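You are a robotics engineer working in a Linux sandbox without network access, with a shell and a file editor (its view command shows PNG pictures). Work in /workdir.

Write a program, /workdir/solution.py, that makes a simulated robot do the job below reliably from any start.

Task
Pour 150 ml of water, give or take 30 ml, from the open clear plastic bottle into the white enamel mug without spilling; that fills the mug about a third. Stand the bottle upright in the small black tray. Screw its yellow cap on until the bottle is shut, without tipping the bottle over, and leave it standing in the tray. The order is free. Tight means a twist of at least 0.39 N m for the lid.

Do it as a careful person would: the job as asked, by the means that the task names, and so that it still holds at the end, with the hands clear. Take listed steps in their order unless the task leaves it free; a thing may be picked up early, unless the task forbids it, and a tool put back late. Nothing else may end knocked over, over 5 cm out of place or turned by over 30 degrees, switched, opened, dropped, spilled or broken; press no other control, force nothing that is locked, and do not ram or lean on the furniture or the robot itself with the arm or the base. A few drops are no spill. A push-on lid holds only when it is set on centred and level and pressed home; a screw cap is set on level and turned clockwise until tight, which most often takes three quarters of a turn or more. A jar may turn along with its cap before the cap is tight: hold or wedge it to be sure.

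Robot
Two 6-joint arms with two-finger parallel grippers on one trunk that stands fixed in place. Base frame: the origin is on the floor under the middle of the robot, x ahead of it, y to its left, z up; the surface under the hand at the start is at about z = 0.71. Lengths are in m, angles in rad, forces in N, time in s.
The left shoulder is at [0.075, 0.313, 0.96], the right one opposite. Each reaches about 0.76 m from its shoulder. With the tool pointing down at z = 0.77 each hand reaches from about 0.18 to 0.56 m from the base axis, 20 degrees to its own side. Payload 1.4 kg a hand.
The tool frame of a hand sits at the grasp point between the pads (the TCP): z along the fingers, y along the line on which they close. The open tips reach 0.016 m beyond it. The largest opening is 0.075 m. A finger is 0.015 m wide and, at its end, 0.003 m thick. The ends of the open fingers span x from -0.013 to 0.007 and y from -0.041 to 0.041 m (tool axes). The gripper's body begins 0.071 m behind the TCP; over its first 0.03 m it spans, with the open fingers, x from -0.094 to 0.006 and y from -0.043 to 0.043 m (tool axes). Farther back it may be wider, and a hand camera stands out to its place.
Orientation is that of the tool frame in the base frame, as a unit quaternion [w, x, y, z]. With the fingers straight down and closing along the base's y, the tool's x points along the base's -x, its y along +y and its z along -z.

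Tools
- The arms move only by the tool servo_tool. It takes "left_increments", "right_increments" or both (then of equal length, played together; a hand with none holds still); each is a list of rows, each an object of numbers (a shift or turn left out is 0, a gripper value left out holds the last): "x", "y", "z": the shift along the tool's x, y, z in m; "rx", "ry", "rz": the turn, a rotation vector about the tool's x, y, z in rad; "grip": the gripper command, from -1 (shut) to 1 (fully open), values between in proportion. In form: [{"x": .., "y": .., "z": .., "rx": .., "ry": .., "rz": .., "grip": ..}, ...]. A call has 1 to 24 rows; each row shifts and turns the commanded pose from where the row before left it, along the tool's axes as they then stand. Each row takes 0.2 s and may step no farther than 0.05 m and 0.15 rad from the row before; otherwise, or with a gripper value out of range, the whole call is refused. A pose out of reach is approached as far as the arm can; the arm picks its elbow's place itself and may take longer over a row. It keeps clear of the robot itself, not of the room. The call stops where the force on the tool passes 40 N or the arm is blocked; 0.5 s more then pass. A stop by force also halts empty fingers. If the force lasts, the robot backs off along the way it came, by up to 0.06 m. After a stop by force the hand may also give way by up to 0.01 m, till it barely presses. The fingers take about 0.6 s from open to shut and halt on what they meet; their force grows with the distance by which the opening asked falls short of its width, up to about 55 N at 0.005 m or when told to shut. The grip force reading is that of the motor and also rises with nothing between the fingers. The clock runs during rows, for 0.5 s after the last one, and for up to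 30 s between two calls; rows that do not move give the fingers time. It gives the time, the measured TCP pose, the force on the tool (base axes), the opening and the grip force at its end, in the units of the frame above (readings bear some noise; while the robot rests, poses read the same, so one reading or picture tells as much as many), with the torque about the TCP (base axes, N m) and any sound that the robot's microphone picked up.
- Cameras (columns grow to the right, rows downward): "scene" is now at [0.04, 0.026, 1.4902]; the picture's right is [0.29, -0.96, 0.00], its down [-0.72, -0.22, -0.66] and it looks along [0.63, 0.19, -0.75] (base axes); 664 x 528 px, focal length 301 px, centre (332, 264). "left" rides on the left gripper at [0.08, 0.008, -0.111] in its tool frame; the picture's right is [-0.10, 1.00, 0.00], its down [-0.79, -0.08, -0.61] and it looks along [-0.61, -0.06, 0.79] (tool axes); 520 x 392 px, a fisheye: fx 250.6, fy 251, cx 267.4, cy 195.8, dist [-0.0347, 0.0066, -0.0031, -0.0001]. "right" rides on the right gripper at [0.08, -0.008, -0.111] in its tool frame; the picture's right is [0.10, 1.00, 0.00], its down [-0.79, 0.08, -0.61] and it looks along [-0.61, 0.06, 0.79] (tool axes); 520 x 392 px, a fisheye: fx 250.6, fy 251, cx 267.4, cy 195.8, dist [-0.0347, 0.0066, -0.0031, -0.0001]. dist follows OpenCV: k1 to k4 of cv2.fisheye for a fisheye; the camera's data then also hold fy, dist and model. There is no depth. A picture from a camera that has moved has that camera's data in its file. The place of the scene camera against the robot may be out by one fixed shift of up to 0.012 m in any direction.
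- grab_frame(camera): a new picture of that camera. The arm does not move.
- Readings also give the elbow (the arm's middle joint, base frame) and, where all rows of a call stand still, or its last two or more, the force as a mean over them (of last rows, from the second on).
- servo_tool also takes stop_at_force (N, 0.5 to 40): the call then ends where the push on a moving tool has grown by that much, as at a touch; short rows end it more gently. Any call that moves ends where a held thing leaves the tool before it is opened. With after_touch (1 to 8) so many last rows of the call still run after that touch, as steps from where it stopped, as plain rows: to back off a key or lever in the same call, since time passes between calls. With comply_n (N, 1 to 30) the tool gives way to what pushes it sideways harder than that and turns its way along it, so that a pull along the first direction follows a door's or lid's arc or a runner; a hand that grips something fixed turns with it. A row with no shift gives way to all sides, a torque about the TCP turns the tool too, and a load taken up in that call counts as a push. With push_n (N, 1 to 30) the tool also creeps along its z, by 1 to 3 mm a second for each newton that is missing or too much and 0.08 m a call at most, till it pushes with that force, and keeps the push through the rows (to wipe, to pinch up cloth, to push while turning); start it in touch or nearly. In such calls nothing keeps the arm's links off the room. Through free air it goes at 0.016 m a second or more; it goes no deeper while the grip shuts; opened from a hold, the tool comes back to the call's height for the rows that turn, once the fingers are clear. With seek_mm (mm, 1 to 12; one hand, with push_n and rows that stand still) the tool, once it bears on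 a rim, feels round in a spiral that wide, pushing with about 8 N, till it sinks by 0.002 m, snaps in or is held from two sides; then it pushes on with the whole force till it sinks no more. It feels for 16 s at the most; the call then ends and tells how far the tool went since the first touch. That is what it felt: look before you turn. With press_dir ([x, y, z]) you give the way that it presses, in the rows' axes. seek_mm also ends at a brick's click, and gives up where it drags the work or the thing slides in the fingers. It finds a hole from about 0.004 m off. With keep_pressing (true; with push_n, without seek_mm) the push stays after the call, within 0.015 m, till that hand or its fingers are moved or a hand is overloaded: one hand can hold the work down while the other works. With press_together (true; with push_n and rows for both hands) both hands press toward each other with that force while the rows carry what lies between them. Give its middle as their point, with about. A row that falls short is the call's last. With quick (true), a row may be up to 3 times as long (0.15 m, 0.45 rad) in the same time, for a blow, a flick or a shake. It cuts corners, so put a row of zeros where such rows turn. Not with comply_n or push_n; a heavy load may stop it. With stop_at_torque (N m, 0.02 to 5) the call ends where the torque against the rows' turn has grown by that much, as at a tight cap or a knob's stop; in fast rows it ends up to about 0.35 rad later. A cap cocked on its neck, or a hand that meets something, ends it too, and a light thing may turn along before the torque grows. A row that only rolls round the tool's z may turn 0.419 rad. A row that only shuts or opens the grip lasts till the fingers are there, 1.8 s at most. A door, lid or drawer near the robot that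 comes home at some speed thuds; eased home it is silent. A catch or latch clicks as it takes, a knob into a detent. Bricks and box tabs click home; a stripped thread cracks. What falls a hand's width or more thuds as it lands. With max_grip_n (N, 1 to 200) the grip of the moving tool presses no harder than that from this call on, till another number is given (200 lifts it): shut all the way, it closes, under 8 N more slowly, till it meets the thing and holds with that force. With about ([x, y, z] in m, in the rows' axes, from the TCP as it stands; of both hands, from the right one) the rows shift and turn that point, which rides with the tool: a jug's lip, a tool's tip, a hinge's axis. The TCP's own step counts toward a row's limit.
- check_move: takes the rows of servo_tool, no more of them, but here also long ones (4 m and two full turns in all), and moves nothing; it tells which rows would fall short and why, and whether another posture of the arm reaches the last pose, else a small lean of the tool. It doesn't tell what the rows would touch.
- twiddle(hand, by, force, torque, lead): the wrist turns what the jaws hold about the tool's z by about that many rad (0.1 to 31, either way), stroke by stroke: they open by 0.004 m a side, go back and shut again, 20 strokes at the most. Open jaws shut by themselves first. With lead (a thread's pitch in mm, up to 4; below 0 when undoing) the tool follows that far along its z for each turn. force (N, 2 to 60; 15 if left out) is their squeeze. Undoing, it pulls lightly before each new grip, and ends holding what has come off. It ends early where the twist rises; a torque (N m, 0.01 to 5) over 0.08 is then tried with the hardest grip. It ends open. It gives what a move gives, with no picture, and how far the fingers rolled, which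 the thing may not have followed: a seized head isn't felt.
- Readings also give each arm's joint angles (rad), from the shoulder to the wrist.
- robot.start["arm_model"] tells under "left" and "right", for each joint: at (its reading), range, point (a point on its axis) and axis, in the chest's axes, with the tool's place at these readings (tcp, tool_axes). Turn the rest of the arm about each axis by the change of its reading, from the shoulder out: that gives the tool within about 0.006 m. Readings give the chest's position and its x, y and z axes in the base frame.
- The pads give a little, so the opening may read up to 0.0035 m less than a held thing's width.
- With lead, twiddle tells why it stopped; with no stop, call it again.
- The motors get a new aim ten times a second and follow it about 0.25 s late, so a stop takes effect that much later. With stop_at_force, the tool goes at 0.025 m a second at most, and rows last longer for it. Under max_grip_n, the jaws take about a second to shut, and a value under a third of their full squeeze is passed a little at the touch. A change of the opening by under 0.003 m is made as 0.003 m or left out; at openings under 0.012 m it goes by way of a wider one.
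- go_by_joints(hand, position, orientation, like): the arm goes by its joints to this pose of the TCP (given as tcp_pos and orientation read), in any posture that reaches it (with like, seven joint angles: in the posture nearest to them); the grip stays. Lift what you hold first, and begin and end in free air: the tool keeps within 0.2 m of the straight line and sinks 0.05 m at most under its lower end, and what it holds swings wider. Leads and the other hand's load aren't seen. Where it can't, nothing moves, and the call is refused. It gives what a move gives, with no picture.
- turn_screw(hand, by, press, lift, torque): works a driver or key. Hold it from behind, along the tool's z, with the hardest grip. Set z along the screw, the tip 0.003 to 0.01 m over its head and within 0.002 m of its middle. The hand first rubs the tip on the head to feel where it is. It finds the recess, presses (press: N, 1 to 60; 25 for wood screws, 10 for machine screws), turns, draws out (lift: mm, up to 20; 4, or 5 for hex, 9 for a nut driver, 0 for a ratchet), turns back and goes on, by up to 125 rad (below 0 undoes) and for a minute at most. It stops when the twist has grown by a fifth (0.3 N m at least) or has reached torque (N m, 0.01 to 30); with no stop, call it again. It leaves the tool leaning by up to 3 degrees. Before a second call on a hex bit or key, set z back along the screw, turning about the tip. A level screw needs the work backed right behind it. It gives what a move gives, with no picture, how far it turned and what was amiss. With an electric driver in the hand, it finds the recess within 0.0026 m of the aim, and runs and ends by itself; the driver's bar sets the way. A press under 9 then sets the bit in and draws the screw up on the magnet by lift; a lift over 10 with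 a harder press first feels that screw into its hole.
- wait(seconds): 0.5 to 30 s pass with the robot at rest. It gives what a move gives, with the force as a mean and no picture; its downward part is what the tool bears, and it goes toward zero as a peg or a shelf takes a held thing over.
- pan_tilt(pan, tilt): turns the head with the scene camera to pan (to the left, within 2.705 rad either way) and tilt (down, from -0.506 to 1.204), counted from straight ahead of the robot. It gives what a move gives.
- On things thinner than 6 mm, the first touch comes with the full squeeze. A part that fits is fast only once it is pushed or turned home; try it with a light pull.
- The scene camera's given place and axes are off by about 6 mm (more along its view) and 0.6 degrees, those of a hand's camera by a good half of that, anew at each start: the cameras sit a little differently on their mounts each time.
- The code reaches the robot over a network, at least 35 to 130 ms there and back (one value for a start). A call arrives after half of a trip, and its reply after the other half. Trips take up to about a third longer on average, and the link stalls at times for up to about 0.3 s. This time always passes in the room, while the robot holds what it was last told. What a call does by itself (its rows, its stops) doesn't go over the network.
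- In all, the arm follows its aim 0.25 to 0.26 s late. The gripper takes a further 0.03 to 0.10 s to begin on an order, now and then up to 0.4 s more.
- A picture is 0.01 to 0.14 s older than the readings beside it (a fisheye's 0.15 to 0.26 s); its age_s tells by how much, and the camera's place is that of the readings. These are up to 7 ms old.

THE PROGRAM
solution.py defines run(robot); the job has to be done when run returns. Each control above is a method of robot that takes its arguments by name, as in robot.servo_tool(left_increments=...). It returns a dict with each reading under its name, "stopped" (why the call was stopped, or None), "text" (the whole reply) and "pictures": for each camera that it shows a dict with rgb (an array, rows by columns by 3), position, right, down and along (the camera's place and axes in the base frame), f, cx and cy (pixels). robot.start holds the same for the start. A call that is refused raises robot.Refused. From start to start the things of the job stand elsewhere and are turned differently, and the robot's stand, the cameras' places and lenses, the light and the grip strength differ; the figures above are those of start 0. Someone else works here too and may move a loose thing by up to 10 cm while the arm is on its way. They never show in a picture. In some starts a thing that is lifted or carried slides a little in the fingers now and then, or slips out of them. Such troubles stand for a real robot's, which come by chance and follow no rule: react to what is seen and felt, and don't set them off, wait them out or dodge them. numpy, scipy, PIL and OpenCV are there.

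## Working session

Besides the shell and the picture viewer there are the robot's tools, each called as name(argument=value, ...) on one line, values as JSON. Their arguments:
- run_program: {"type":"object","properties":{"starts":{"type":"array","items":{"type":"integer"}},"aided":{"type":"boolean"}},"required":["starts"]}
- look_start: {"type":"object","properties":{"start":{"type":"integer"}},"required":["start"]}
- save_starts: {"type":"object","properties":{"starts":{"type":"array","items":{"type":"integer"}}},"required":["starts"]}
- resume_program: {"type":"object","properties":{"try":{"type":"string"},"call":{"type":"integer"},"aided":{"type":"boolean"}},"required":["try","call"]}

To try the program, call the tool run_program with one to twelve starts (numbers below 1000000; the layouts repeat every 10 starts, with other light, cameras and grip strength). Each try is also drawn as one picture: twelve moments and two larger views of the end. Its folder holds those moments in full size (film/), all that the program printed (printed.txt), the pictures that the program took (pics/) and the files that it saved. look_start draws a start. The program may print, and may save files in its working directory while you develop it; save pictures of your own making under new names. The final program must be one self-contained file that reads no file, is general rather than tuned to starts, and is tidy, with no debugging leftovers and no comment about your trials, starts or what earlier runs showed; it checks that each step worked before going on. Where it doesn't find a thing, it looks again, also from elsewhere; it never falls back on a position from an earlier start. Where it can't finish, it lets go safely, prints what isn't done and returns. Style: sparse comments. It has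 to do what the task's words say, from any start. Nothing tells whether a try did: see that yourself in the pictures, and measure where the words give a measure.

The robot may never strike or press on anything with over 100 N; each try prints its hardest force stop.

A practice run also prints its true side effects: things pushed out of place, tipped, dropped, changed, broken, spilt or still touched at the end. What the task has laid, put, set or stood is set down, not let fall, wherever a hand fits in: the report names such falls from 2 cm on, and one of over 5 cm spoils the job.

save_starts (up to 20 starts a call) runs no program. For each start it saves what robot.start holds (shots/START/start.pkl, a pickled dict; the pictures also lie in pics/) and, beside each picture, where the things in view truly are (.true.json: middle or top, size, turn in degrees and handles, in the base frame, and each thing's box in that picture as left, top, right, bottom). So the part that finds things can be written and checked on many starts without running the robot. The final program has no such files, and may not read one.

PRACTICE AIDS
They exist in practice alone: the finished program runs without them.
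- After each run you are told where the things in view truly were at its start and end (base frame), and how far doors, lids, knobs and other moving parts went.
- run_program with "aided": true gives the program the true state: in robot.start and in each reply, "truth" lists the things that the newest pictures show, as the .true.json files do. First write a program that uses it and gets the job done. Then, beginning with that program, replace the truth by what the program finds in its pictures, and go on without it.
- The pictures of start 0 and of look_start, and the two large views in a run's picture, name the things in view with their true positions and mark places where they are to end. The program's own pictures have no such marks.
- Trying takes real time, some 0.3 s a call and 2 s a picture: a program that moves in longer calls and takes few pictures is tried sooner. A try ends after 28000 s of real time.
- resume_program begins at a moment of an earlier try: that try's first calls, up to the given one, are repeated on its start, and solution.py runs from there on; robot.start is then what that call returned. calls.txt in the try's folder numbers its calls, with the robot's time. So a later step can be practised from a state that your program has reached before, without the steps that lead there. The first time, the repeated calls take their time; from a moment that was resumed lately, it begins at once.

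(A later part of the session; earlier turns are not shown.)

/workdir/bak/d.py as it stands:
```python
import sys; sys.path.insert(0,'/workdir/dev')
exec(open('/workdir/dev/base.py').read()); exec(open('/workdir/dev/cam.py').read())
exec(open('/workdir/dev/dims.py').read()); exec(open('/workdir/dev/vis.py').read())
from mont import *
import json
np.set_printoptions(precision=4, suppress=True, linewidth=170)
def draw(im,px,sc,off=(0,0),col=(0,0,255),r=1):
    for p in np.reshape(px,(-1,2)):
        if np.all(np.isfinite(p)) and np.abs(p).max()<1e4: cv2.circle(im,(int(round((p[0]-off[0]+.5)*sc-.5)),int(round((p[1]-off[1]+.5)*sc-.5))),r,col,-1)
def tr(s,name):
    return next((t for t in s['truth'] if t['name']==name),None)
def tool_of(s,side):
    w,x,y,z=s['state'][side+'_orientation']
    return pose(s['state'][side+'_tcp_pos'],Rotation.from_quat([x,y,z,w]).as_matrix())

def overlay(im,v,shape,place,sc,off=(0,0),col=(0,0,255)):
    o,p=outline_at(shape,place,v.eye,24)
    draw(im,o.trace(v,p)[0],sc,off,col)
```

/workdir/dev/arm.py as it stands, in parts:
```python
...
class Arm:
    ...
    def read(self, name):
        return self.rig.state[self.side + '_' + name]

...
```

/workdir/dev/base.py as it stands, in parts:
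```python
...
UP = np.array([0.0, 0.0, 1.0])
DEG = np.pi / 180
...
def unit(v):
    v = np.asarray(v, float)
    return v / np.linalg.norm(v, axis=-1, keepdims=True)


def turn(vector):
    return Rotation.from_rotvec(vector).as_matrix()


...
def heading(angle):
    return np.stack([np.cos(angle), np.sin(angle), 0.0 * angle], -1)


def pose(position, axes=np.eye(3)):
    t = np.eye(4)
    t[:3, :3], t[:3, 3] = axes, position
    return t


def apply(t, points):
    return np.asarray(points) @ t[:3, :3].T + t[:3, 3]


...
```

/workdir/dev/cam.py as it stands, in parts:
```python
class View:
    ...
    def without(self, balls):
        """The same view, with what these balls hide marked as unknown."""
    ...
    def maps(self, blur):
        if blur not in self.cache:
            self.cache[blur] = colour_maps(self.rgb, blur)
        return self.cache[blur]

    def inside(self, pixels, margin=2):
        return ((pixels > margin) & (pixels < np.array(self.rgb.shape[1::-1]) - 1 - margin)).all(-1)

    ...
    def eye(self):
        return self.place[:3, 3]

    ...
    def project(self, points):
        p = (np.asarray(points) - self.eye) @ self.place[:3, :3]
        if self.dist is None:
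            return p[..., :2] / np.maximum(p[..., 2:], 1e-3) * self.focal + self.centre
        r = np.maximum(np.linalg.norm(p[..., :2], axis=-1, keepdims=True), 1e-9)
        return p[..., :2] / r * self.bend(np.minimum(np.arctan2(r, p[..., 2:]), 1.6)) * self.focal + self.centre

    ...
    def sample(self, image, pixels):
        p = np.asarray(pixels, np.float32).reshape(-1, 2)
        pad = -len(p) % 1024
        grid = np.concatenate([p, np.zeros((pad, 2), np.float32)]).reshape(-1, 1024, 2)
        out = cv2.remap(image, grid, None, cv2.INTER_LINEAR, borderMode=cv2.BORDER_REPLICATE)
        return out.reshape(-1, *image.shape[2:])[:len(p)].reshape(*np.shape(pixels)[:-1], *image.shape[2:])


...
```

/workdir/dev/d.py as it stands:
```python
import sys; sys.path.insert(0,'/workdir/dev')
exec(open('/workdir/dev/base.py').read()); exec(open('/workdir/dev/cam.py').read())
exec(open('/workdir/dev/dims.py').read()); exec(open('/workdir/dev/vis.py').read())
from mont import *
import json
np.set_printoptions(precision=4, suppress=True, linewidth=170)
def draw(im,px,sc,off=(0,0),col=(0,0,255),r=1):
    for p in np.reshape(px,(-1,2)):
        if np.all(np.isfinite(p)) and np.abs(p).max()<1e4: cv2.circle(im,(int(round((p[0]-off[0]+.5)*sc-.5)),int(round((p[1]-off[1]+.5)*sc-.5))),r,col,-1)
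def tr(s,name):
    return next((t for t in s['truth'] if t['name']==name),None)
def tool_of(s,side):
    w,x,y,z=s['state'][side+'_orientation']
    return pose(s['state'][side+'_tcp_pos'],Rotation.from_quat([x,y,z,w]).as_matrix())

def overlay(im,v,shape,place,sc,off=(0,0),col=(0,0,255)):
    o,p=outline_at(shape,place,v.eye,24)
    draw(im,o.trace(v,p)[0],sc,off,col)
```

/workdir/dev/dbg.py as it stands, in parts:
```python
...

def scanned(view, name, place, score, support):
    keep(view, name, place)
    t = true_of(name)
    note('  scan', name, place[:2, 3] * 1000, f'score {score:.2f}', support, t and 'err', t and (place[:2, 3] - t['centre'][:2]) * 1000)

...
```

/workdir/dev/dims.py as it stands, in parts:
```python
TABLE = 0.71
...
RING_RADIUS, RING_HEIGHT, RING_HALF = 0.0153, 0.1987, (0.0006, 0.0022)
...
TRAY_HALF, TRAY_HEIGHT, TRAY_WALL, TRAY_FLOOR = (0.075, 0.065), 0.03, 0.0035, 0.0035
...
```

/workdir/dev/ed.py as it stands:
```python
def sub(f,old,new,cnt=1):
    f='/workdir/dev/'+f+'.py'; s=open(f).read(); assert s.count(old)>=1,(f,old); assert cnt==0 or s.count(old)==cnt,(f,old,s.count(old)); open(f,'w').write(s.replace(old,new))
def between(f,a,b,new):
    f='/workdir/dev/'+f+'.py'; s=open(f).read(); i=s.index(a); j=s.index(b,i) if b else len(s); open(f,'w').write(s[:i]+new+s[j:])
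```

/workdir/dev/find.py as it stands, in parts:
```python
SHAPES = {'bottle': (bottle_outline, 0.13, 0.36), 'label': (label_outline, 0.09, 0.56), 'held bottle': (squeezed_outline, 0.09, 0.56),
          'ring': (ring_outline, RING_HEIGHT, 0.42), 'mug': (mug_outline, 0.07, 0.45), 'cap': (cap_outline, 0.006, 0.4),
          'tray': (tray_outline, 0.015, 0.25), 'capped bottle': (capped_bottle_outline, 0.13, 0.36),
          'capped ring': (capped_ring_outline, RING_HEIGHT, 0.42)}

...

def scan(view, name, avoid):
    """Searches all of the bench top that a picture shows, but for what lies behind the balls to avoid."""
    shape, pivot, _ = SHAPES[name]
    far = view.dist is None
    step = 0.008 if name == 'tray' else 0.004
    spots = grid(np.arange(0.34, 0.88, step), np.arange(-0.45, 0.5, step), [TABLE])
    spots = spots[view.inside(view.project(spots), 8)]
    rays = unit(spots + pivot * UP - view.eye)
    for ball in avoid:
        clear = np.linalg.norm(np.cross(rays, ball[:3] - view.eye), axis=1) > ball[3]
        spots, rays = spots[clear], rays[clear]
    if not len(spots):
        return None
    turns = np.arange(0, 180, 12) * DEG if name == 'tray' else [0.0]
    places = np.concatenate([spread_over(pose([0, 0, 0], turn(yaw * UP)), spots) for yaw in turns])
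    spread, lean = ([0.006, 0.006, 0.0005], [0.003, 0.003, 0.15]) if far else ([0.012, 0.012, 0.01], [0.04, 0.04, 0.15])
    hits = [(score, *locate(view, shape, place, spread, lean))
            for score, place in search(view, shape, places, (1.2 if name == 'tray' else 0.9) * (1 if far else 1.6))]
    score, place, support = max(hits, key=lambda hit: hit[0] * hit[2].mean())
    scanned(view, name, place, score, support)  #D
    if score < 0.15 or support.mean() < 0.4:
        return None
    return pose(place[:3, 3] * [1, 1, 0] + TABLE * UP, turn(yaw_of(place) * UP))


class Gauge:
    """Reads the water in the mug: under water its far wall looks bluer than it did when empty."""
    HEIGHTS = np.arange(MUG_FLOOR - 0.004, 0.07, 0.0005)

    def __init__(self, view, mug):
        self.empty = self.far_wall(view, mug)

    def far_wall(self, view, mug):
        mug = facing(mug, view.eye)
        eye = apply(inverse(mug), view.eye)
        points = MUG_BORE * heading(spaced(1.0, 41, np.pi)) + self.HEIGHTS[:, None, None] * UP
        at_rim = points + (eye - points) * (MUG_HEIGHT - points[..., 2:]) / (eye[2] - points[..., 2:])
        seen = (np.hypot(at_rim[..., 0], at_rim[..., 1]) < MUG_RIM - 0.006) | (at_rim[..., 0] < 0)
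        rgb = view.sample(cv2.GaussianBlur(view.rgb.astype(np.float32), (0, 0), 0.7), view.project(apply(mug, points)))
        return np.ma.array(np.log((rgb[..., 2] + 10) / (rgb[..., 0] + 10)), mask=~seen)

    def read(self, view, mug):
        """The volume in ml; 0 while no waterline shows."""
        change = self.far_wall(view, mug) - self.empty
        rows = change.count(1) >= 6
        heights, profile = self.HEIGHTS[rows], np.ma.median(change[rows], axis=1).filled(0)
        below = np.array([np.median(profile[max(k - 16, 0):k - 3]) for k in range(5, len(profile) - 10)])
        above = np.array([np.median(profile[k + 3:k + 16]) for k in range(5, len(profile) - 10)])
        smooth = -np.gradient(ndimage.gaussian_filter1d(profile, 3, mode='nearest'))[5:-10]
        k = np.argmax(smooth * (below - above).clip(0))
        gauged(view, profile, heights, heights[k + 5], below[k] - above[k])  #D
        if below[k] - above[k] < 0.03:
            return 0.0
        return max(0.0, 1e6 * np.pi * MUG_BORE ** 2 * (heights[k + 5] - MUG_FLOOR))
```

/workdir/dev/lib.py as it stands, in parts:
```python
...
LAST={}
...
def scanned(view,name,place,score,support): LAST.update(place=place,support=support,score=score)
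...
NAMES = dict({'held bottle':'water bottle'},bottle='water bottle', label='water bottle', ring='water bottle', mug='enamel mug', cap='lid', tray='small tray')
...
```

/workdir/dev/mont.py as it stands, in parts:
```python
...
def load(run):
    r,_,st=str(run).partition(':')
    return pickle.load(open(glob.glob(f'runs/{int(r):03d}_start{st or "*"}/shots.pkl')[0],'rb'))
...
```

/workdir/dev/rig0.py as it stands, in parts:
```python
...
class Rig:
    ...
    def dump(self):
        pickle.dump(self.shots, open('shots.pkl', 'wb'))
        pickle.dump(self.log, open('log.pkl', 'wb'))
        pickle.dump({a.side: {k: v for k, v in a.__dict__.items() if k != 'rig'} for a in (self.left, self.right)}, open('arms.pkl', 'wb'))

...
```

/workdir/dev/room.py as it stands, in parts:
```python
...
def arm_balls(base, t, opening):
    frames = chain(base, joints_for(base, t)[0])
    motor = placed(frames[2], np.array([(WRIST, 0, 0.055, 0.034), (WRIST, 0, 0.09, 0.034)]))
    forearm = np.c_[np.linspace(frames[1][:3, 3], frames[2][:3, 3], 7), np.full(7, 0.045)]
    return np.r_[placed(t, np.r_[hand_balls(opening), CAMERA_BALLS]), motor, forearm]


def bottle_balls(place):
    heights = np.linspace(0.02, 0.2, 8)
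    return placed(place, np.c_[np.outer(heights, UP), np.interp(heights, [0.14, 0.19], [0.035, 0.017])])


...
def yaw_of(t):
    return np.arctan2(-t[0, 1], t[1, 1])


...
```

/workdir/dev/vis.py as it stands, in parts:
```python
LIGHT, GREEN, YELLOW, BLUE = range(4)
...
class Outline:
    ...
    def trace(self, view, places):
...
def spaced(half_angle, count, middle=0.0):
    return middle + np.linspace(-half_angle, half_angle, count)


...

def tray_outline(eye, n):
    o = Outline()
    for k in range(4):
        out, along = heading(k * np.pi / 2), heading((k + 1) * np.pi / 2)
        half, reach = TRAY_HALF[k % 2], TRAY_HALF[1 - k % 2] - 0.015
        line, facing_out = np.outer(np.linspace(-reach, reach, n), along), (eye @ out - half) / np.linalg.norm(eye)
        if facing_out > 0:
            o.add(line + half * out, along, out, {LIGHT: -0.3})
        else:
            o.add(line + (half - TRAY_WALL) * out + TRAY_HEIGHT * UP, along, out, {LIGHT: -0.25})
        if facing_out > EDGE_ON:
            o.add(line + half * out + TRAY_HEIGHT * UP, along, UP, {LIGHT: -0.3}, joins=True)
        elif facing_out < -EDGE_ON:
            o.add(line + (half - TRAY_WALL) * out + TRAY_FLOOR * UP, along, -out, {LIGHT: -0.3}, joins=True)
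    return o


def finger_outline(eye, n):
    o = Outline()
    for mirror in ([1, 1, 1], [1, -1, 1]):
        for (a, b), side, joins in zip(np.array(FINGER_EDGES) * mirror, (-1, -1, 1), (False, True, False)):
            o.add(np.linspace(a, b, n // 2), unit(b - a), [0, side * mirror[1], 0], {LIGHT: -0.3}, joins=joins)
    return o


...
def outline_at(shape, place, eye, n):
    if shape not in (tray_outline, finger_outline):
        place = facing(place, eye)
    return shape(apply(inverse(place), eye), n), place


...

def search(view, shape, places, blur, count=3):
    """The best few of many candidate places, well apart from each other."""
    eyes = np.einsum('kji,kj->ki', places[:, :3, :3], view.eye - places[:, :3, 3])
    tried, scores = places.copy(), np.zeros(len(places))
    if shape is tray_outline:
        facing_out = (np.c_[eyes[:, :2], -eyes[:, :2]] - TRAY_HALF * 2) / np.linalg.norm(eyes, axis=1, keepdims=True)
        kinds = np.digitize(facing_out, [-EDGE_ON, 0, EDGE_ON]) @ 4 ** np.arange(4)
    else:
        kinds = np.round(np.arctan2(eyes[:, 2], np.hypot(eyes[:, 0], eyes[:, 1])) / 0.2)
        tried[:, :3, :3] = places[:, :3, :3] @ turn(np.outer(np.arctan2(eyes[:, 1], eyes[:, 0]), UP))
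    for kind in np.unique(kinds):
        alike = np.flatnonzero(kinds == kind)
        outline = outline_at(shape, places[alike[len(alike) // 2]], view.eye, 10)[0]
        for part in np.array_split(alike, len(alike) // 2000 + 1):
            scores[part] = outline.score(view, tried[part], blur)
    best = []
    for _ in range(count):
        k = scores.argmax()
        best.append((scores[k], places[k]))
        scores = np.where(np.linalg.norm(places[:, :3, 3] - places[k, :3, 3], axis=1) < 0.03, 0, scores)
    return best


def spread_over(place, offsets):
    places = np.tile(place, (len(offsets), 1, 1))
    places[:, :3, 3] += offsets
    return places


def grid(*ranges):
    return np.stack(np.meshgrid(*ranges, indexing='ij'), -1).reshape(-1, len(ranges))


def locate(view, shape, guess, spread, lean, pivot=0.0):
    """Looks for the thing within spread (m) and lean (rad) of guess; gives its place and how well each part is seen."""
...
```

```bash
cd /workdir; cat dev/t25.py; echo ------; cat dev/t26.py; echo -----; cat dev/lib.py; echo ----; cat dev/mkset.py; echo ----; cat dev/t27.py; echo; cat dev/t9.py; diff bak/vis_032.py dev/vis.py; cat dev/ed.py; cat dev/sum.sh
```

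```text
exec(open('/workdir/dev/lib.py').read())
D=[o for o in pickle.load(open('/workdir/dev/set.pkl','rb')) if int(o['id'][:3])>=27]
def samples(view, places):
    grey = np.log(cv2.erode(view.maps(0.5)[..., LIGHT], np.ones((3, 3))) + 10)
    sides = []
    for k in range(4):
        out, along = heading(k * np.pi / 2), heading((k + 1) * np.pi / 2)
        wall = np.outer(spaced(TRAY_HALF[1 - k % 2] - 0.018, 7), along) + (TRAY_HALF[k % 2] - TRAY_WALL / 2) * out
        foot, rim, beyond = (view.project((wall + shift) @ np.swapaxes(places[:, :3, :3], 1, 2) + places[:, None, :3, 3])
                             for shift in (0, TRAY_HEIGHT * UP, 0.013 * out))
        normal = unit((foot[:, -1:] - foot[:, :1])[..., ::-1] * [1, -1])
        normal=normal*np.sign(((beyond-foot)*normal).sum(-1,keepdims=True))
        reach = normal * (np.abs(((rim - foot) * normal).sum(-1, keepdims=True)) / 2 + np.linalg.norm(beyond - foot, axis=-1, keepdims=True))
        sides.append([view.sample(grey, (foot + rim) / 2 + s * reach) for s in (-1, 0, 1)])
    return np.transpose(sides,(1,2,0,3))
out=[]
for o in D:
    v=View(o['pic'],o['place']); t=o['truth']['small tray']
    spots = grid(np.arange(0.34, 0.88, .006), np.arange(-0.45, 0.5, .006), [TABLE]); spots = spots[v.inside(v.project(spots), 8)]
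    P=np.concatenate([spread_over(pose([0,0,0],turn(y*DEG*UP)),spots) for y in np.arange(0,180,9)])
    S=np.concatenate([samples(v,p) for p in np.array_split(P,40)],1)
    sc=np.tanh((np.minimum(S[0],S[2])-S[1]).clip(0)/.25).mean((1,2)); k=np.argsort(-sc)[:6000]
    out.append((o['id'],o['camera'],t,P[k,:2,3],np.arctan2(P[k,1,0],P[k,0,0])/DEG,S[:,k].astype(np.float16)))
pickle.dump(out,open('/tmp/traysamples.pkl','wb'))
------
import pickle,numpy as np
np.set_printoptions(precision=2,suppress=True)
D=pickle.load(open('/tmp/traysamples2.pkl','rb'))
def geo(s,f=.1): return np.exp(np.log(np.maximum(s+f,.02)).mean(1))-f
def mm(x,C,least=2.8): return (x*C).sum(2)/np.maximum(C.sum(2),least)
def rough(x,C): w=C[...,1:]*C[...,:-1]; return (np.minimum(np.abs(np.diff(x,axis=2)),.4)*w).sum((1,2))/w.sum((1,2)).clip(1)
V={'edge':lambda i,m,o,C,E:E}
for c in (0,.05,0.1):
  for s in (.2,.35):
      V[f'c{c} s{s}']=lambda i,m,o,C,E,c=c,s=s:geo(mm(np.tanh((np.minimum(i+c,o)-m)/s),C))
      V[f'c{c} s{s} E']=lambda i,m,o,C,E,c=c,s=s:np.sqrt(geo(mm(np.tanh((np.minimum(i+c,o)-m)/s),C)).clip(0)*E)
V['prod']=lambda i,m,o,C,E:np.sqrt(geo(mm(np.tanh((np.minimum(i,o)-m)/.3),C)).clip(0)*geo(mm(np.tanh((o-m)/.3),C)).clip(0))
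V['rough']=lambda i,m,o,C,E:geo(mm(np.tanh((np.minimum(i+.05,o)-m)/.3),C))*np.exp(-2*rough(o,C)-2*rough(m,C))
V['arith']=lambda i,m,o,C,E:geo(mm(np.tanh((np.minimum(i,o)-m)/.3),C),.4)
for n,f in V.items():
    R=[]
    for id,cam,t,xy,yaw,S,C,E in D:
        sc=f(*S.astype(np.float32),C.astype(np.float32),E); near=np.hypot(*(xy-t['centre'][:2]).T)<(.03 if cam=='scene' else .06)
        a=np.argmax(sc*near); b=np.argmax(sc*(np.hypot(*(xy-xy[a]).T)>.025))
        R.append((sc[a]/sc[b],sc[a],sc[b],id))
    R.sort(); A=np.array([r[:3] for r in R])
    print(n,'ratio',np.percentile(A[:,0],[0,3,10,50]),'true',np.percentile(A[:,1],[0,5,50]),'false',np.percentile(A[:,2],[50,95,100]),[r[3] for r in R[:3]])
-----
exec(open('/workdir/dev/d.py').read())
for f in ('find','arm','room'): exec(open(f'/workdir/dev/{f}.py').read())
LAST={}
def found(view,name,place,support,guess,strayed,*a): LAST.update(place=place,support=support,strayed=strayed)
def scanned(view,name,place,score,support): LAST.update(place=place,support=support,score=score)
def gauged(view,profile,heights,level,contrast): LAST.update(profile=profile,heights=heights,level=level,contrast=contrast)
def note(*a): print(*a)
NAMES = dict({'held bottle':'water bottle'},bottle='water bottle', label='water bottle', ring='water bottle', mug='enamel mug', cap='lid', tray='small tray')
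np.set_printoptions(precision=2, suppress=True, linewidth=170)
----
exec(open('/workdir/dev/lib.py').read())
import glob
out=[]
for d in sorted(glob.glob('/workdir/runs/0[1-9]*_start*/shots.pkl')):
    r,s=d.split('/')[-2].split('_start')
    if int(r)<18: continue
    S=pickle.load(open(d,'rb')); T={}; seen=set()
    for i,sh in enumerate(S):
        for t in sh.get('truth') or []: T[t['name']]=t
        names=[f[0] for f in sh['fits']]
        if 'tray' in names and sh.get('truth') and 'small tray' in T:
            key=(s,tuple(np.round(T['water bottle']['centre'],2)),tuple(np.round(sh['pic']['along'],1)))
            if key in seen: continue
            seen.add(key)
            out.append(dict(id=f'{r}:{s}:{i}',pic=sh['pic'],place=sh.get('place'),camera=sh['camera'],truth=dict(T),state=sh['state'],names=names))
pickle.dump(out,open('/workdir/dev/set.pkl','wb'))
print(len(out),len({o['id'].split(':')[1] for o in out}),sum(o['camera']!='scene' for o in out))
----
import sys,time
exec(open('/workdir/dev/lib.py').read())
name,mask=sys.argv[1],int(sys.argv[2])
if len(sys.argv)>3: exec(sys.argv[3])
D=[o for o in pickle.load(open('/workdir/dev/set.pkl','rb')) if int(o['id'][:3])>=27]
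R=[]; t0=time.time()
for o in D:
    v=View(o['pic'],o['place']); t=o['truth'][NAMES[name]]; b=o['truth']['water bottle']; far=v.dist is None
    c=np.array(t['centre'][:2])-(.0153*heading(t['yaw']*DEG)[:2] if name=='mug' else 0)
    if not v.inside(v.project(np.r_[c,.75]),15): continue
    if mask and 'bottle' in ' '.join(o['names']):
        p=scan(v,[n for n in o['names'] if 'bottle' in n][0],[])
        if p is not None: v=v.without(bottle_balls(p))
    shape,pivot,_=SHAPES[name]; step=0.008 if name=='tray' else .004
    spots = grid(np.arange(0.34, 0.88, step), np.arange(-0.45, 0.5, step), [TABLE]); spots = spots[v.inside(v.project(spots), 8)]
    turns = np.arange(0, 180, 12) * DEG if name == 'tray' else [0.0]
    places = np.concatenate([spread_over(pose([0, 0, 0], turn(yaw * UP)), spots) for yaw in turns])
    spread, lean = ([0.006, 0.006, 0.0005], [0.003, 0.003, 0.15]) if far else ([0.012, 0.012, 0.01], [0.04, 0.04, 0.15])
    hits = [(score, *locate(v, shape, place, spread, lean)) for score, place in search(v, shape, places, (1.2 if name == 'tray' else 0.9) * (1 if far else 1.6))]
    H=[(s*u.mean(),s,u.mean(),np.hypot(*(p[:2,3]-c))<(.03 if far else .06),((p[:2,3]-c)*1000).round()) for s,p,u in hits]
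    T=max([h for h in H if h[3]],key=lambda h:h[0],default=(0,0,0,0,0)); F=max([h for h in H if not h[3]],key=lambda h:h[0],default=(1e-3,0,0,0,0))
    R.append((T[0]/F[0],*T[:3],*F[:3],o['id'],o['camera'],T[4],F[4]))
R.sort(key=lambda r:r[0]); A=np.array([r[:7] for r in R],float)
print(name,mask,len(R),round(time.time()-t0),'ratio',np.percentile(A[:,0],[0,3,10,50]),'true prod',np.percentile(A[:,1],[0,3,10,50]),'false prod',np.percentile(A[:,4],[50,95,100]))
for r in R[:5]: print('   ',np.array(r[:7]),*r[7:])

exec(open('/workdir/dev/lib.py').read())
import pickle,glob
for k in range(20):
    st=pickle.load(open(f'shots/{k}/start.pkl','rb')); v=View(st['pictures']['scene'])
    T={t['name']:t for t in json.load(open(glob.glob(f'shots/{k}/pics/*scene.true.json')[0]))['things']} if 0 else None
    j=json.load(open(glob.glob(f'shots/{k}/pics/*scene.true.json')[0])); j=j if isinstance(j,list) else j['things']
    T={t['name']:t for t in j}; out=f'{k:2d}'; al=[]
    for name in ('bottle','tray','mug','cap'):
        scan(v,name,al if name=='cap' else ()); t=T.get(NAMES[name]); p=LAST['place']
        if name=='bottle': al.append(np.r_[apply(p,RING_HEIGHT*UP),.025])
        if name=='mug': al.append(np.r_[apply(p,.04*UP),.04])
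        e=np.linalg.norm(p[:2,3]-t['centre'][:2])*1000 if t else -1
        out+=f" | {name} {LAST['score']:.2f} e{e:.0f} {LAST['support']}"
    print(out)
3a4
> EDGE_ON = 0.3
64c65
<     def group_means(self, values):
---
>     def group_means(self, values, clear=1.0):
66c67
<         return values @ (member / np.maximum(member.sum(0), 1))
---
>         return (values * clear) @ member / np.maximum((np.ones_like(values) * clear) @ member, 0.4 * member.sum(0))
69c70,71
<         means = self.group_means(np.tanh(self.contrast(view, *self.trace(view, places), blur)))
---
>         pixels, normals = self.trace(view, places)
>         means = self.group_means(np.tanh(self.contrast(view, pixels, normals, blur)), view.sample(view.clear, pixels))
142,144c144,146
<         half, reach = TRAY_HALF[k % 2], TRAY_HALF[1 - k % 2] - 0.02
<         line = np.outer(np.linspace(-reach, reach, n // 2), along)
<         if eye @ out > half:
---
>         half, reach = TRAY_HALF[k % 2], TRAY_HALF[1 - k % 2] - 0.015
>         line, facing_out = np.outer(np.linspace(-reach, reach, n), along), (eye @ out - half) / np.linalg.norm(eye)
>         if facing_out > 0:
146d147
<             o.add(line + half * out + TRAY_HEIGHT * UP, along, UP, {LIGHT: -0.3}, joins=True)
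148,149c149,153
<             o.add(line + (half - TRAY_WALL) * out + TRAY_FLOOR * UP, along, -out, {LIGHT: -0.3})
<             o.add(line + (half - TRAY_WALL) * out + TRAY_HEIGHT * UP, along, UP, {LIGHT: -0.3}, joins=True)
---
>             o.add(line + (half - TRAY_WALL) * out + TRAY_HEIGHT * UP, along, out, {LIGHT: -0.25})
>         if facing_out > EDGE_ON:
>             o.add(line + half * out + TRAY_HEIGHT * UP, along, UP, {LIGHT: -0.3}, joins=True)
>         elif facing_out < -EDGE_ON:
>             o.add(line + (half - TRAY_WALL) * out + TRAY_FLOOR * UP, along, -out, {LIGHT: -0.3}, joins=True)
191c195,196
<         weight = np.clip(1.4 * top - 0.4, 0, 1) * (peak > 0) * (peak < len(steps) - 1)
---
>         clear = view.sample(view.clear, pixels)
>         weight = np.clip(1.4 * top - 0.4, 0, 1) * (peak > 0) * (peak < len(steps) - 1) * clear
199c204
<     return x, outline.group_means(weight * (np.abs(misfit) < 1.0))
---
>     return x, outline.group_means(weight * (np.abs(misfit) < 1.0), clear)
207c212,213
<         kinds = (eyes[:, :2] > TRAY_HALF) @ [1, 2] + (-eyes[:, :2] > TRAY_HALF) @ [4, 8]
---
>         facing_out = (np.c_[eyes[:, :2], -eyes[:, :2]] - TRAY_HALF * 2) / np.linalg.norm(eyes, axis=1, keepdims=True)
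>         kinds = np.digitize(facing_out, [-EDGE_ON, 0, EDGE_ON]) @ 4 ** np.arange(4)
def sub(f,old,new,cnt=1):
    f='/workdir/dev/'+f+'.py'; s=open(f).read(); assert s.count(old)>=1,(f,old); assert cnt==0 or s.count(old)==cnt,(f,old,s.count(old)); open(f,'w').write(s.replace(old,new))
def between(f,a,b,new):
    f='/workdir/dev/'+f+'.py'; s=open(f).read(); i=s.index(a); j=s.index(b,i) if b else len(s); open(f,'w').write(s[:i]+new+s[j:])
for r in /workdir/runs/$1_*; do echo "== $(basename $r) $(grep 'final vol' $r/log.txt | awk '{printf "%.0f ", $NF}') $(grep ' screw ' $r/log.txt | tail -1 | cut -d']' -f2 | cut -c1-48) seats $(grep -c '] seat ' $r/log.txt)"; grep "TROUBLE" $r/log.txt | cut -c1-120; grep "!!" $r/log.txt | grep -v "left the tool" | cut -c1-200 | head -3; done
cd /workdir; python3 dev/slides.py runs/$1_* | cut -c1-250
```

```bash
cd /workdir; cp dev/vis.py bak/vis_033.py; cp dev/job.py bak/job_033.py; cp dev/room.py bak/room_033.py; cp dev/arm.py bak/arm_033.py; cp dev/find.py bak/find_033.py
cat > /tmp/e.py <<'EOF'
exec(open('/workdir/dev/ed.py').read())
sub('vis','EDGE_ON = 0.3\n','')
between('vis','def tray_outline','def finger_outline','')
sub('vis',"if shape not in (tray_outline, finger_outline):","if shape is not finger_outline:")
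between('vis','def search(','def spread_over','''def upright_scores(view, shape, spots, blur):
    """How well the outline fits the picture when the thing stands at each of the spots."""
    eyes, scores = view.eye - spots, np.zeros(len(spots))
    places = places_at(spots, np.arctan2(eyes[:, 1], eyes[:, 0]))
    slopes = np.round(np.arctan2(eyes[:, 2], np.hypot(eyes[:, 0], eyes[:, 1])) / 0.2)
    for slope in np.unique(slopes):
        alike = np.flatnonzero(slopes == slope)
        outline = outline_at(shape, places[alike[len(alike) // 2]], view.eye, 10)[0]
        for part in np.array_split(alike, len(alike) // 2000 + 1):
            scores[part] = outline.score(view, places[part], blur)
    return scores


def tray_scores(view, places):
    """How well four even, dark walls stand out from the ground beside them."""
    grey = np.log(cv2.erode(view.maps(0.5)[..., LIGHT], np.ones((3, 3))) + 10)
    sides = []
    for k in range(4):
        out, along = heading(k * np.pi / 2), heading((k + 1) * np.pi / 2)
        wall = np.outer(spaced(TRAY_HALF[1 - k % 2] - 0.018, 7), along) + (TRAY_HALF[k % 2] - TRAY_WALL / 2) * out
        foot, rim, beyond = (view.project((wall + shift) @ np.swapaxes(places[:, :3, :3], 1, 2) + places[:, None, :3, 3])
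                             for shift in (0, TRAY_HEIGHT * UP, 0.013 * out))
        normal = unit((foot[:, -1:] - foot[:, :1])[..., ::-1] * [1, -1])
        normal = normal * np.sign(((beyond - foot) * normal).sum(-1, keepdims=True))
        reach = np.abs(((rim - foot) * normal).sum(-1)) / 2 + np.linalg.norm(beyond - foot, axis=-1)
        across = (foot + rim) / 2 + np.multiply.outer([-1, 0, 1], normal * reach[..., None])
        sides.append([*view.sample(grey, across), (view.sample(view.clear, across) * view.inside(across)).min(0)])
    inner, wall, outer, clear = np.transpose(sides, (1, 2, 0, 3))
    darker = (np.tanh((np.minimum(inner + 0.05, outer) - wall) / 0.3) * clear).sum(2) / np.maximum(clear.sum(2), 2.8)
    pairs = clear[..., 1:] * clear[..., :-1]
    uneven = (np.minimum(np.abs(np.diff([wall, outer])), 0.4).sum(0) * pairs).sum((1, 2)) / np.maximum(pairs.sum((1, 2)), 1)
    return (np.exp(np.log(np.maximum(darker + 0.1, 0.02)).mean(1)) - 0.1) * np.exp(-2 * uneven)


''')
between('vis','def spread_over','def grid(','''def places_at(spots, yaws):
    places = np.tile(np.eye(4), (len(spots), 1, 1))
    places[:, :3, :3], places[:, :3, 3] = turn(np.outer(yaws, UP)), spots
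    return places


''')
sub('find',"""          'tray': (tray_outline, 0.015, 0.25), 'capped bottle': (capped_bottle_outline, 0.13, 0.36),
          'capped ring': (capped_ring_outline, RING_HEIGHT, 0.42)}""","""          'capped bottle': (capped_bottle_outline, 0.13, 0.36), 'capped ring': (capped_ring_outline, RING_HEIGHT, 0.42)}""")
between('find','def scan(','class Gauge','''def bench_spots(view, step):
    spots = grid(np.arange(0.34, 0.88, step), np.arange(-0.45, 0.5, step), [TABLE])
    return spots[view.inside(view.project(spots), 8)]


def favour(spots, last):
    """Weaker signs will do where the thing was last seen."""
    return 1.0 if last is None else 1.0 + 0.4 * (np.linalg.norm((spots - last[:3, 3])[..., :2], axis=-1) < 0.02)


def scan(view, name, last):
    """Searches all of the bench top that a picture shows."""
    if name == 'tray':
        return scan_for_tray(view, last)
    shape, far, spots, hits = SHAPES[name][0], view.dist is None, bench_spots(view, 0.004), []
    scores = upright_scores(view, shape, spots, 0.9 if far else 1.45) * favour(spots, last)
    spread, lean = ([0.006, 0.006, 0.0005], 0.003) if far else ([0.012, 0.012, 0.01], 0.04)
    for _ in range(3):
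        k = scores.argmax()
        place, support = locate(view, shape, pose(spots[k]), spread, lean)
        hits.append((scores[k], support.mean() * favour(spots[k], last), place))
        scores = scores * (np.linalg.norm(spots - spots[k], axis=1) > 0.03)
    score, support, place = max(hits, key=lambda hit: hit[0] * hit[1])
    scanned(view, name, place, score, support, hits)  #D
    return pose(place[:3, 3] * [1, 1, 0] + TABLE * UP) if score > 0.15 and support > 0.4 else None


def scan_for_tray(view, last):
    spots = bench_spots(view, 0.007)
    yaws = np.arange(0, 180, 10) * DEG
    scores = np.array([tray_scores(view, places_at(spots, np.full(len(spots), yaw))) for yaw in yaws]) * favour(spots, last)
    i, k = np.unravel_index(scores.argmax(), scores.shape)
    near = grid(spaced(0.012, 9), spaced(0.012, 9), [0.0], spaced(0.2, 9)) + np.r_[spots[k], yaws[i]]
    fine = tray_scores(view, places_at(near[:, :3], near[:, 3]))
    best = np.average(near, axis=0, weights=np.exp(30 * fine))
    place = pose(best[:3], turn(best[3] * UP))
    scanned(view, 'tray', place, scores[i, k], fine.max(), (spots, scores))  #D
    return place if scores[i, k] > 0.26 else None


''')
sub('lib',"def scanned(view,name,place,score,support): LAST.update(place=place,support=support,score=score)","def scanned(view,name,place,score,support,hits): LAST.update(place=place,support=support,score=score,hits=hits)")
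sub('dbg',"def scanned(view, name, place, score, support):","def scanned(view, name, place, score, support, hits):")
sub('dbg',"f'score {score:.2f}', support,","f'score {score:.2f} sup {support:.2f}',")
EOF
python3 /tmp/e.py
cat > dev/t28.py <<'EOF'
import sys,time
exec(open('/workdir/dev/lib.py').read())
D=[o for o in pickle.load(open('/workdir/dev/set.pkl','rb')) if int(o['id'][:3])>=27]
part=int(sys.argv[1]); R=[]
def tool(st,side):
    w,x,y,z=st[side+'_orientation']; return pose(st[side+'_tcp_pos'],Rotation.from_quat([x,y,z,w]).as_matrix())
for o in D[part::2]:
    v=View(o['pic'],o['place']); T=o['truth']; far=v.dist is None; b=T['water bottle']
    arms=np.concatenate([arm_balls(np.array([.075,s*.313,.96]),tool(o['state'],side),.075) for side,s in (('left',1),('right',-1))])
    v=v.without(arms[np.linalg.norm(arms[:,:3]-v.eye,axis=1)>.3])
    lid=T.get('lid'); capped=lid and lid['centre'][2]>.9 and np.hypot(*(np.array(lid['centre'][:2])-b['centre'][:2]))<.01
    things={'bottle':pose(np.array(b['centre'])-.1065*UP)}
    for name in ('bottle','tray','mug','cap'):
        t=T.get(NAMES[name])
        if t is None or (name=='bottle' and b['centre'][2]>.83) or (name=='cap' and t['centre'][2]>.73): continue
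        c=np.array(t['centre'][:2])-(.0153*heading(t['yaw']*DEG)[:2] if name=='mug' else 0)
        if not v.inside(v.project(np.r_[c,.75]),15): continue
        w=v if name=='bottle' else v.without(bottle_balls(things['bottle'])) if name!='cap' else v.without(np.array([np.r_[apply(things['bottle'],RING_HEIGHT*UP),.025],np.r_[apply(things.get('mug',np.eye(4)),.04*UP),.04]]))
        t0=time.time(); p=scan(w,'capped bottle' if capped and name=='bottle' else name,None); dt=time.time()-t0
        if p is not None: things[name]=p
        e=(LAST['place'][:2,3]-c)*1000; lim=.03 if far else .06
        if name=='tray':
            spots,sc=LAST['hits']; near=np.hypot(*(spots[:,:2]-c).T)<lim; tr=sc[:,near].max(),1; fa=sc[:,np.hypot(*(spots[:,:2]-c).T)>lim+.01].max(),1
            e=np.r_[e,(yaw_of(LAST['place'])/DEG-t['yaw']+90)%180-90]
        else:
            H=LAST['hits']; tr=max([h[:2] for h in H if np.hypot(*(h[2][:2,3]-c))<lim],key=np.prod,default=(0,0)); fa=max([h[:2] for h in H if np.hypot(*(h[2][:2,3]-c))>=lim],key=np.prod,default=(1e-2,1e-2))
        R.append(dict(id=o['id'],cam=o['camera'],name=name,ok=p is not None,e=e,tr=tr,fa=fa,dt=dt))
pickle.dump(R,open(f'/tmp/t28_{part}.pkl','wb'))
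EOF
cat > dev/t28s.py <<'EOF'
import pickle,numpy as np
np.set_printoptions(precision=2,suppress=True,linewidth=160)
R=sum((pickle.load(open(f'/tmp/t28_{k}.pkl','rb')) for k in (0,1)),[])
for name in ('bottle','tray','mug','cap'):
    r=[x for x in R if x['name']==name]; r.sort(key=lambda x:np.prod(x['tr'])/np.prod(x['fa']))
    tr=np.array([x['tr'] for x in r]); fa=np.array([x['fa'] for x in r]); e=np.array([x['e'] for x in r if x['cam']=='scene'])
    print(name,len(r),'ok',sum(x['ok'] for x in r),'dt %.1f'%np.mean([x['dt'] for x in r]),'true',np.percentile(tr,[0,5,50],axis=0).T.ravel(),'false',np.percentile(fa,[50,95,100],axis=0).T.ravel(),'e mean',e.mean(0),'std',e.std(0),'max',np.abs(e).max(0))
    for x in r[:3]+[x for x in r[3:] if not x['ok']][:4]: print('    ',x['id'],x['cam'],x['ok'],x['e'],np.array(x['tr']),np.array(x['fa']))
EOF
export OMP_NUM_THREADS=1 OPENBLAS_NUM_THREADS=1; (python3 dev/t28.py 0 & python3 dev/t28.py 1; wait); python3 dev/t28s.py
```

```text
bottle 74 ok 72 dt 0.8 true [0.33 0.38 0.52 0.36 0.5  0.69] false [0.33 0.38 0.41 0.35 0.44 0.48] e mean [9.1 0.2] std [7.56 5.91] max [23.35 11.87]
     027:9:0 scene True [17.53  1.91] [0.42 0.52] [0.36 0.42]
     032:30:0 scene True [ 6.04 11.38] [0.43 0.64] [0.36 0.44]
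     032:37:10 scene True [  3.49 -11.21] [0.45 0.63] [0.35 0.46]
     032:34:0 scene False [ 9.46 -0.91] [0.33 0.36] [0.27 0.24]
     032:34:6 scene False [ 8.27 -1.15] [0.35 0.39] [0.24 0.29]
tray 123 ok 123 dt 2.2 true [0.28 0.31 0.56 1.   1.   1.  ] false [0.19 0.23 0.31 1.   1.   1.  ] e mean [ 1.52 -0.42 -0.06] std [7.61 7.15 1.28] max [17.38 14.83  2.82]
     028:29:11 scene True [ 2.71 -5.51 -2.14] [0.32 1.  ] [0.22 1.  ]
     032:34:0 scene True [-4.84 -2.02  1.09] [0.29 1.  ] [0.2 1. ]
     029:29:12 scene True [ 1.99 -6.3  -0.94] [0.31 1.  ] [0.21 1.  ]
mug 123 ok 123 dt 0.7 true [0.27 0.33 0.43 0.46 0.53 0.64] false [0.24 0.31 0.4  0.34 0.47 0.52] e mean [ 8.37 -1.48] std [9.08 6.62] max [24.6  13.65]
     032:38:26 scene True [23.51 -9.13] [0.27 0.47] [0.32 0.3 ]
     032:41:6 scene True [-4.   -4.62] [0.35 0.52] [0.3  0.41]
     027:5:67 scene True [2.61 2.72] [0.38 0.62] [0.34 0.44]
cap 91 ok 91 dt 0.3 true [0.76 0.8  0.91 0.84 0.91 1.  ] false [0.39 0.65 0.77 0.25 0.68 0.86] e mean [ 8.19 -0.03] std [9.04 6.34] max [22.66 11.76]
     029:29:18 scene True [13.38 -5.72] [0.91 1.  ] [0.77 0.86]
     028:31:58 scene True [ 5.52 -2.83] [0.76 0.84] [0.64 0.67]
     028:29:58 scene True [13.32 -6.  ] [0.89 1.  ] [0.71 0.81]
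```

```bash
cd /workdir; cat > dev/t29.py <<'EOF'
import sys,time
exec(open('/workdir/dev/lib.py').read())
from PIL import Image, ImageDraw
D={o['id']:o for o in pickle.load(open('/workdir/dev/set.pkl','rb'))}
def tool(st,side):
    w,x,y,z=st[side+'_orientation']; return pose(st[side+'_tcp_pos'],Rotation.from_quat([x,y,z,w]).as_matrix())
ims=[]
for a in sys.argv[1:]:
    id,name=a.split('/'); o=D[id]
    v=View(o['pic'],o['place']); T=o['truth']; b=T['water bottle']
    arms=np.concatenate([arm_balls(np.array([.075,s*.313,.96]),tool(o['state'],side),.075) for side,s in (('left',1),('right',-1))])
    v=v.without(arms[np.linalg.norm(arms[:,:3]-v.eye,axis=1)>.3])
    B=scan(v,'bottle',None) if b['centre'][2]<.83 else None
    B=B if B is not None else pose(np.array(b['centre'])-.1065*UP)
    w=v if name=='bottle' else v.without(bottle_balls(B)) if name!='cap' else v.without(np.array([np.r_[apply(B,RING_HEIGHT*UP),.025]]))
    scan(w,name,None)
    c=v.project(np.array([.58,.03,.75])).astype(int); box=(c[0]-100,c[1]-75,c[0]+100,c[1]+75); S=3.5
    im=Image.fromarray((v.rgb*(.75+.25*w.clear[...,None])).astype(np.uint8)).crop(box).resize((700,525),Image.BICUBIC); d=ImageDraw.Draw(im)
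    for (s,u,p),col in zip(LAST['hits'],('red','lime','cyan')):
        ol,pl=outline_at(SHAPES[name][0],p,v.eye,24); px=(ol.trace(v,pl)[0]+.5-box[:2])*S
        for x,y in px: d.point((x,y),fill=col); d.point((x+1,y),fill=col)
        d.text(tuple(px.min(0)-[0,12]),f'{s:.2f} {u:.2f}',fill=col)
    d.text((3,3),a,fill='white'); ims.append(im)
m=Image.new('RGB',(1400,525*((len(ims)+1)//2)))
for k,im in enumerate(ims): m.paste(im,(k%2*700,k//2*525))
m.save('/workdir/dev/m0.png')
EOF
python3 dev/t29.py 027:9:0/bottle 032:34:0/bottle 027:5:67/mug 029:29:18/cap; grep scan runs/032_start34/log.txt | head -8
```

```text
[9s c4 p0]   scan tray [511.4    8.17] score 0.23 [1.   0.14 1.   0.5 ] err [ 4.4  -2.83]
[9s c4 p0]   scan bottle [660.48  -7.9 ] score 0.33 [0.25 0.1  0.58 0.53] err [ 9.48 -0.9 ]
[9s c4 p0]   scan mug [ 733.14 -182.15] score 0.43 [0.49 0.5  0.9 ] err [13.14 12.85]
[14s c6 p1]   scan bottle [658.36  -6.42] score 0.35 [0.23 0.09 0.67 0.59] err [7.36 0.58]
[23s c10 p2]   scan bottle [645.29  -4.71] score 0.56 [0.84 0.63 0.56 0.57] err [-5.71  2.29]
[57s c33 p6]   scan tray [511.28   8.15] score 0.23 [1.  0.1 1.  0.5] err [ 4.28 -2.85]
[57s c33 p6]   scan bottle [655.25  -6.16] score 0.35 [0.3  0.06 0.62 0.58] err [ 8.25 -1.16]
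[57s c33 p6]   scan mug [ 733.72 -182.4 ] score 0.41 [0.56 0.5  0.86] err [13.72 12.6 ]
```

View /workdir/dev/m0.png

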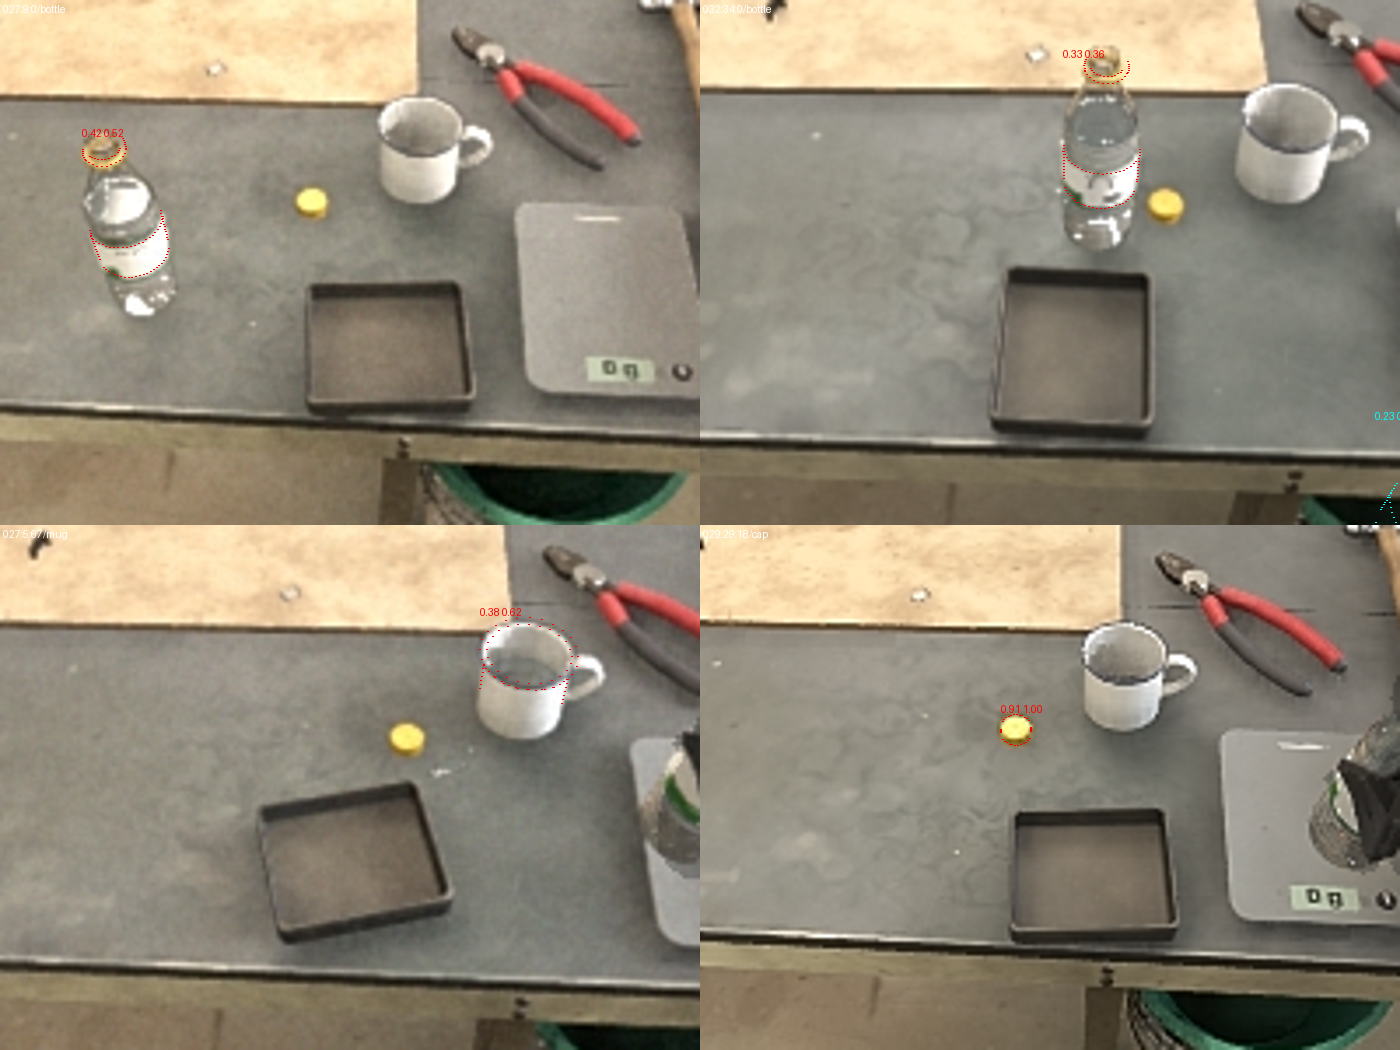

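```bash
cd /workdir; sed -i 's/c=v.project(np.array(\[.58,.03,.75\])).astype(int); box=(c\[0\]-100,c\[1\]-75,c\[0\]+100,c\[1\]+75); S=3.5/c=v.project(np.array([.58,.0,.75])).astype(int); box=(c[0]-200,c[1]-150,c[0]+200,c[1]+150); S=1.75; print(a,[(round(float(s),2),round(float(u),2),p[:2,3]) for s,u,p in LAST["hits"]])/' dev/t29.py; python3 dev/t29.py 027:9:0/bottle 032:37:10/bottle 027:5:67/mug 032:41:6/mug
```

```text
027:9:0/bottle [(0.42, 0.52, array([0.57, 0.24])), (0.36, 0.42, array([ 0.49, -0.38])), (0.29, 0.34, array([ 0.71, -0.37]))]
032:37:10/bottle [(0.45, 0.63, array([ 0.53, -0.  ])), (0.35, 0.46, array([0.56, 0.  ])), (0.34, 0.41, array([ 0.48, -0.39]))]
027:5:67/mug [(0.38, 0.62, array([ 0.72, -0.13])), (0.34, 0.44, array([ 0.62, -0.45])), (0.21, 0.31, array([ 0.7 , -0.44]))]
032:41:6/mug [(0.35, 0.52, array([ 0.72, -0.03])), (0.32, 0.27, array([0.47, 0.37])), (0.3, 0.41, array([0.4, 0.4]))]
```

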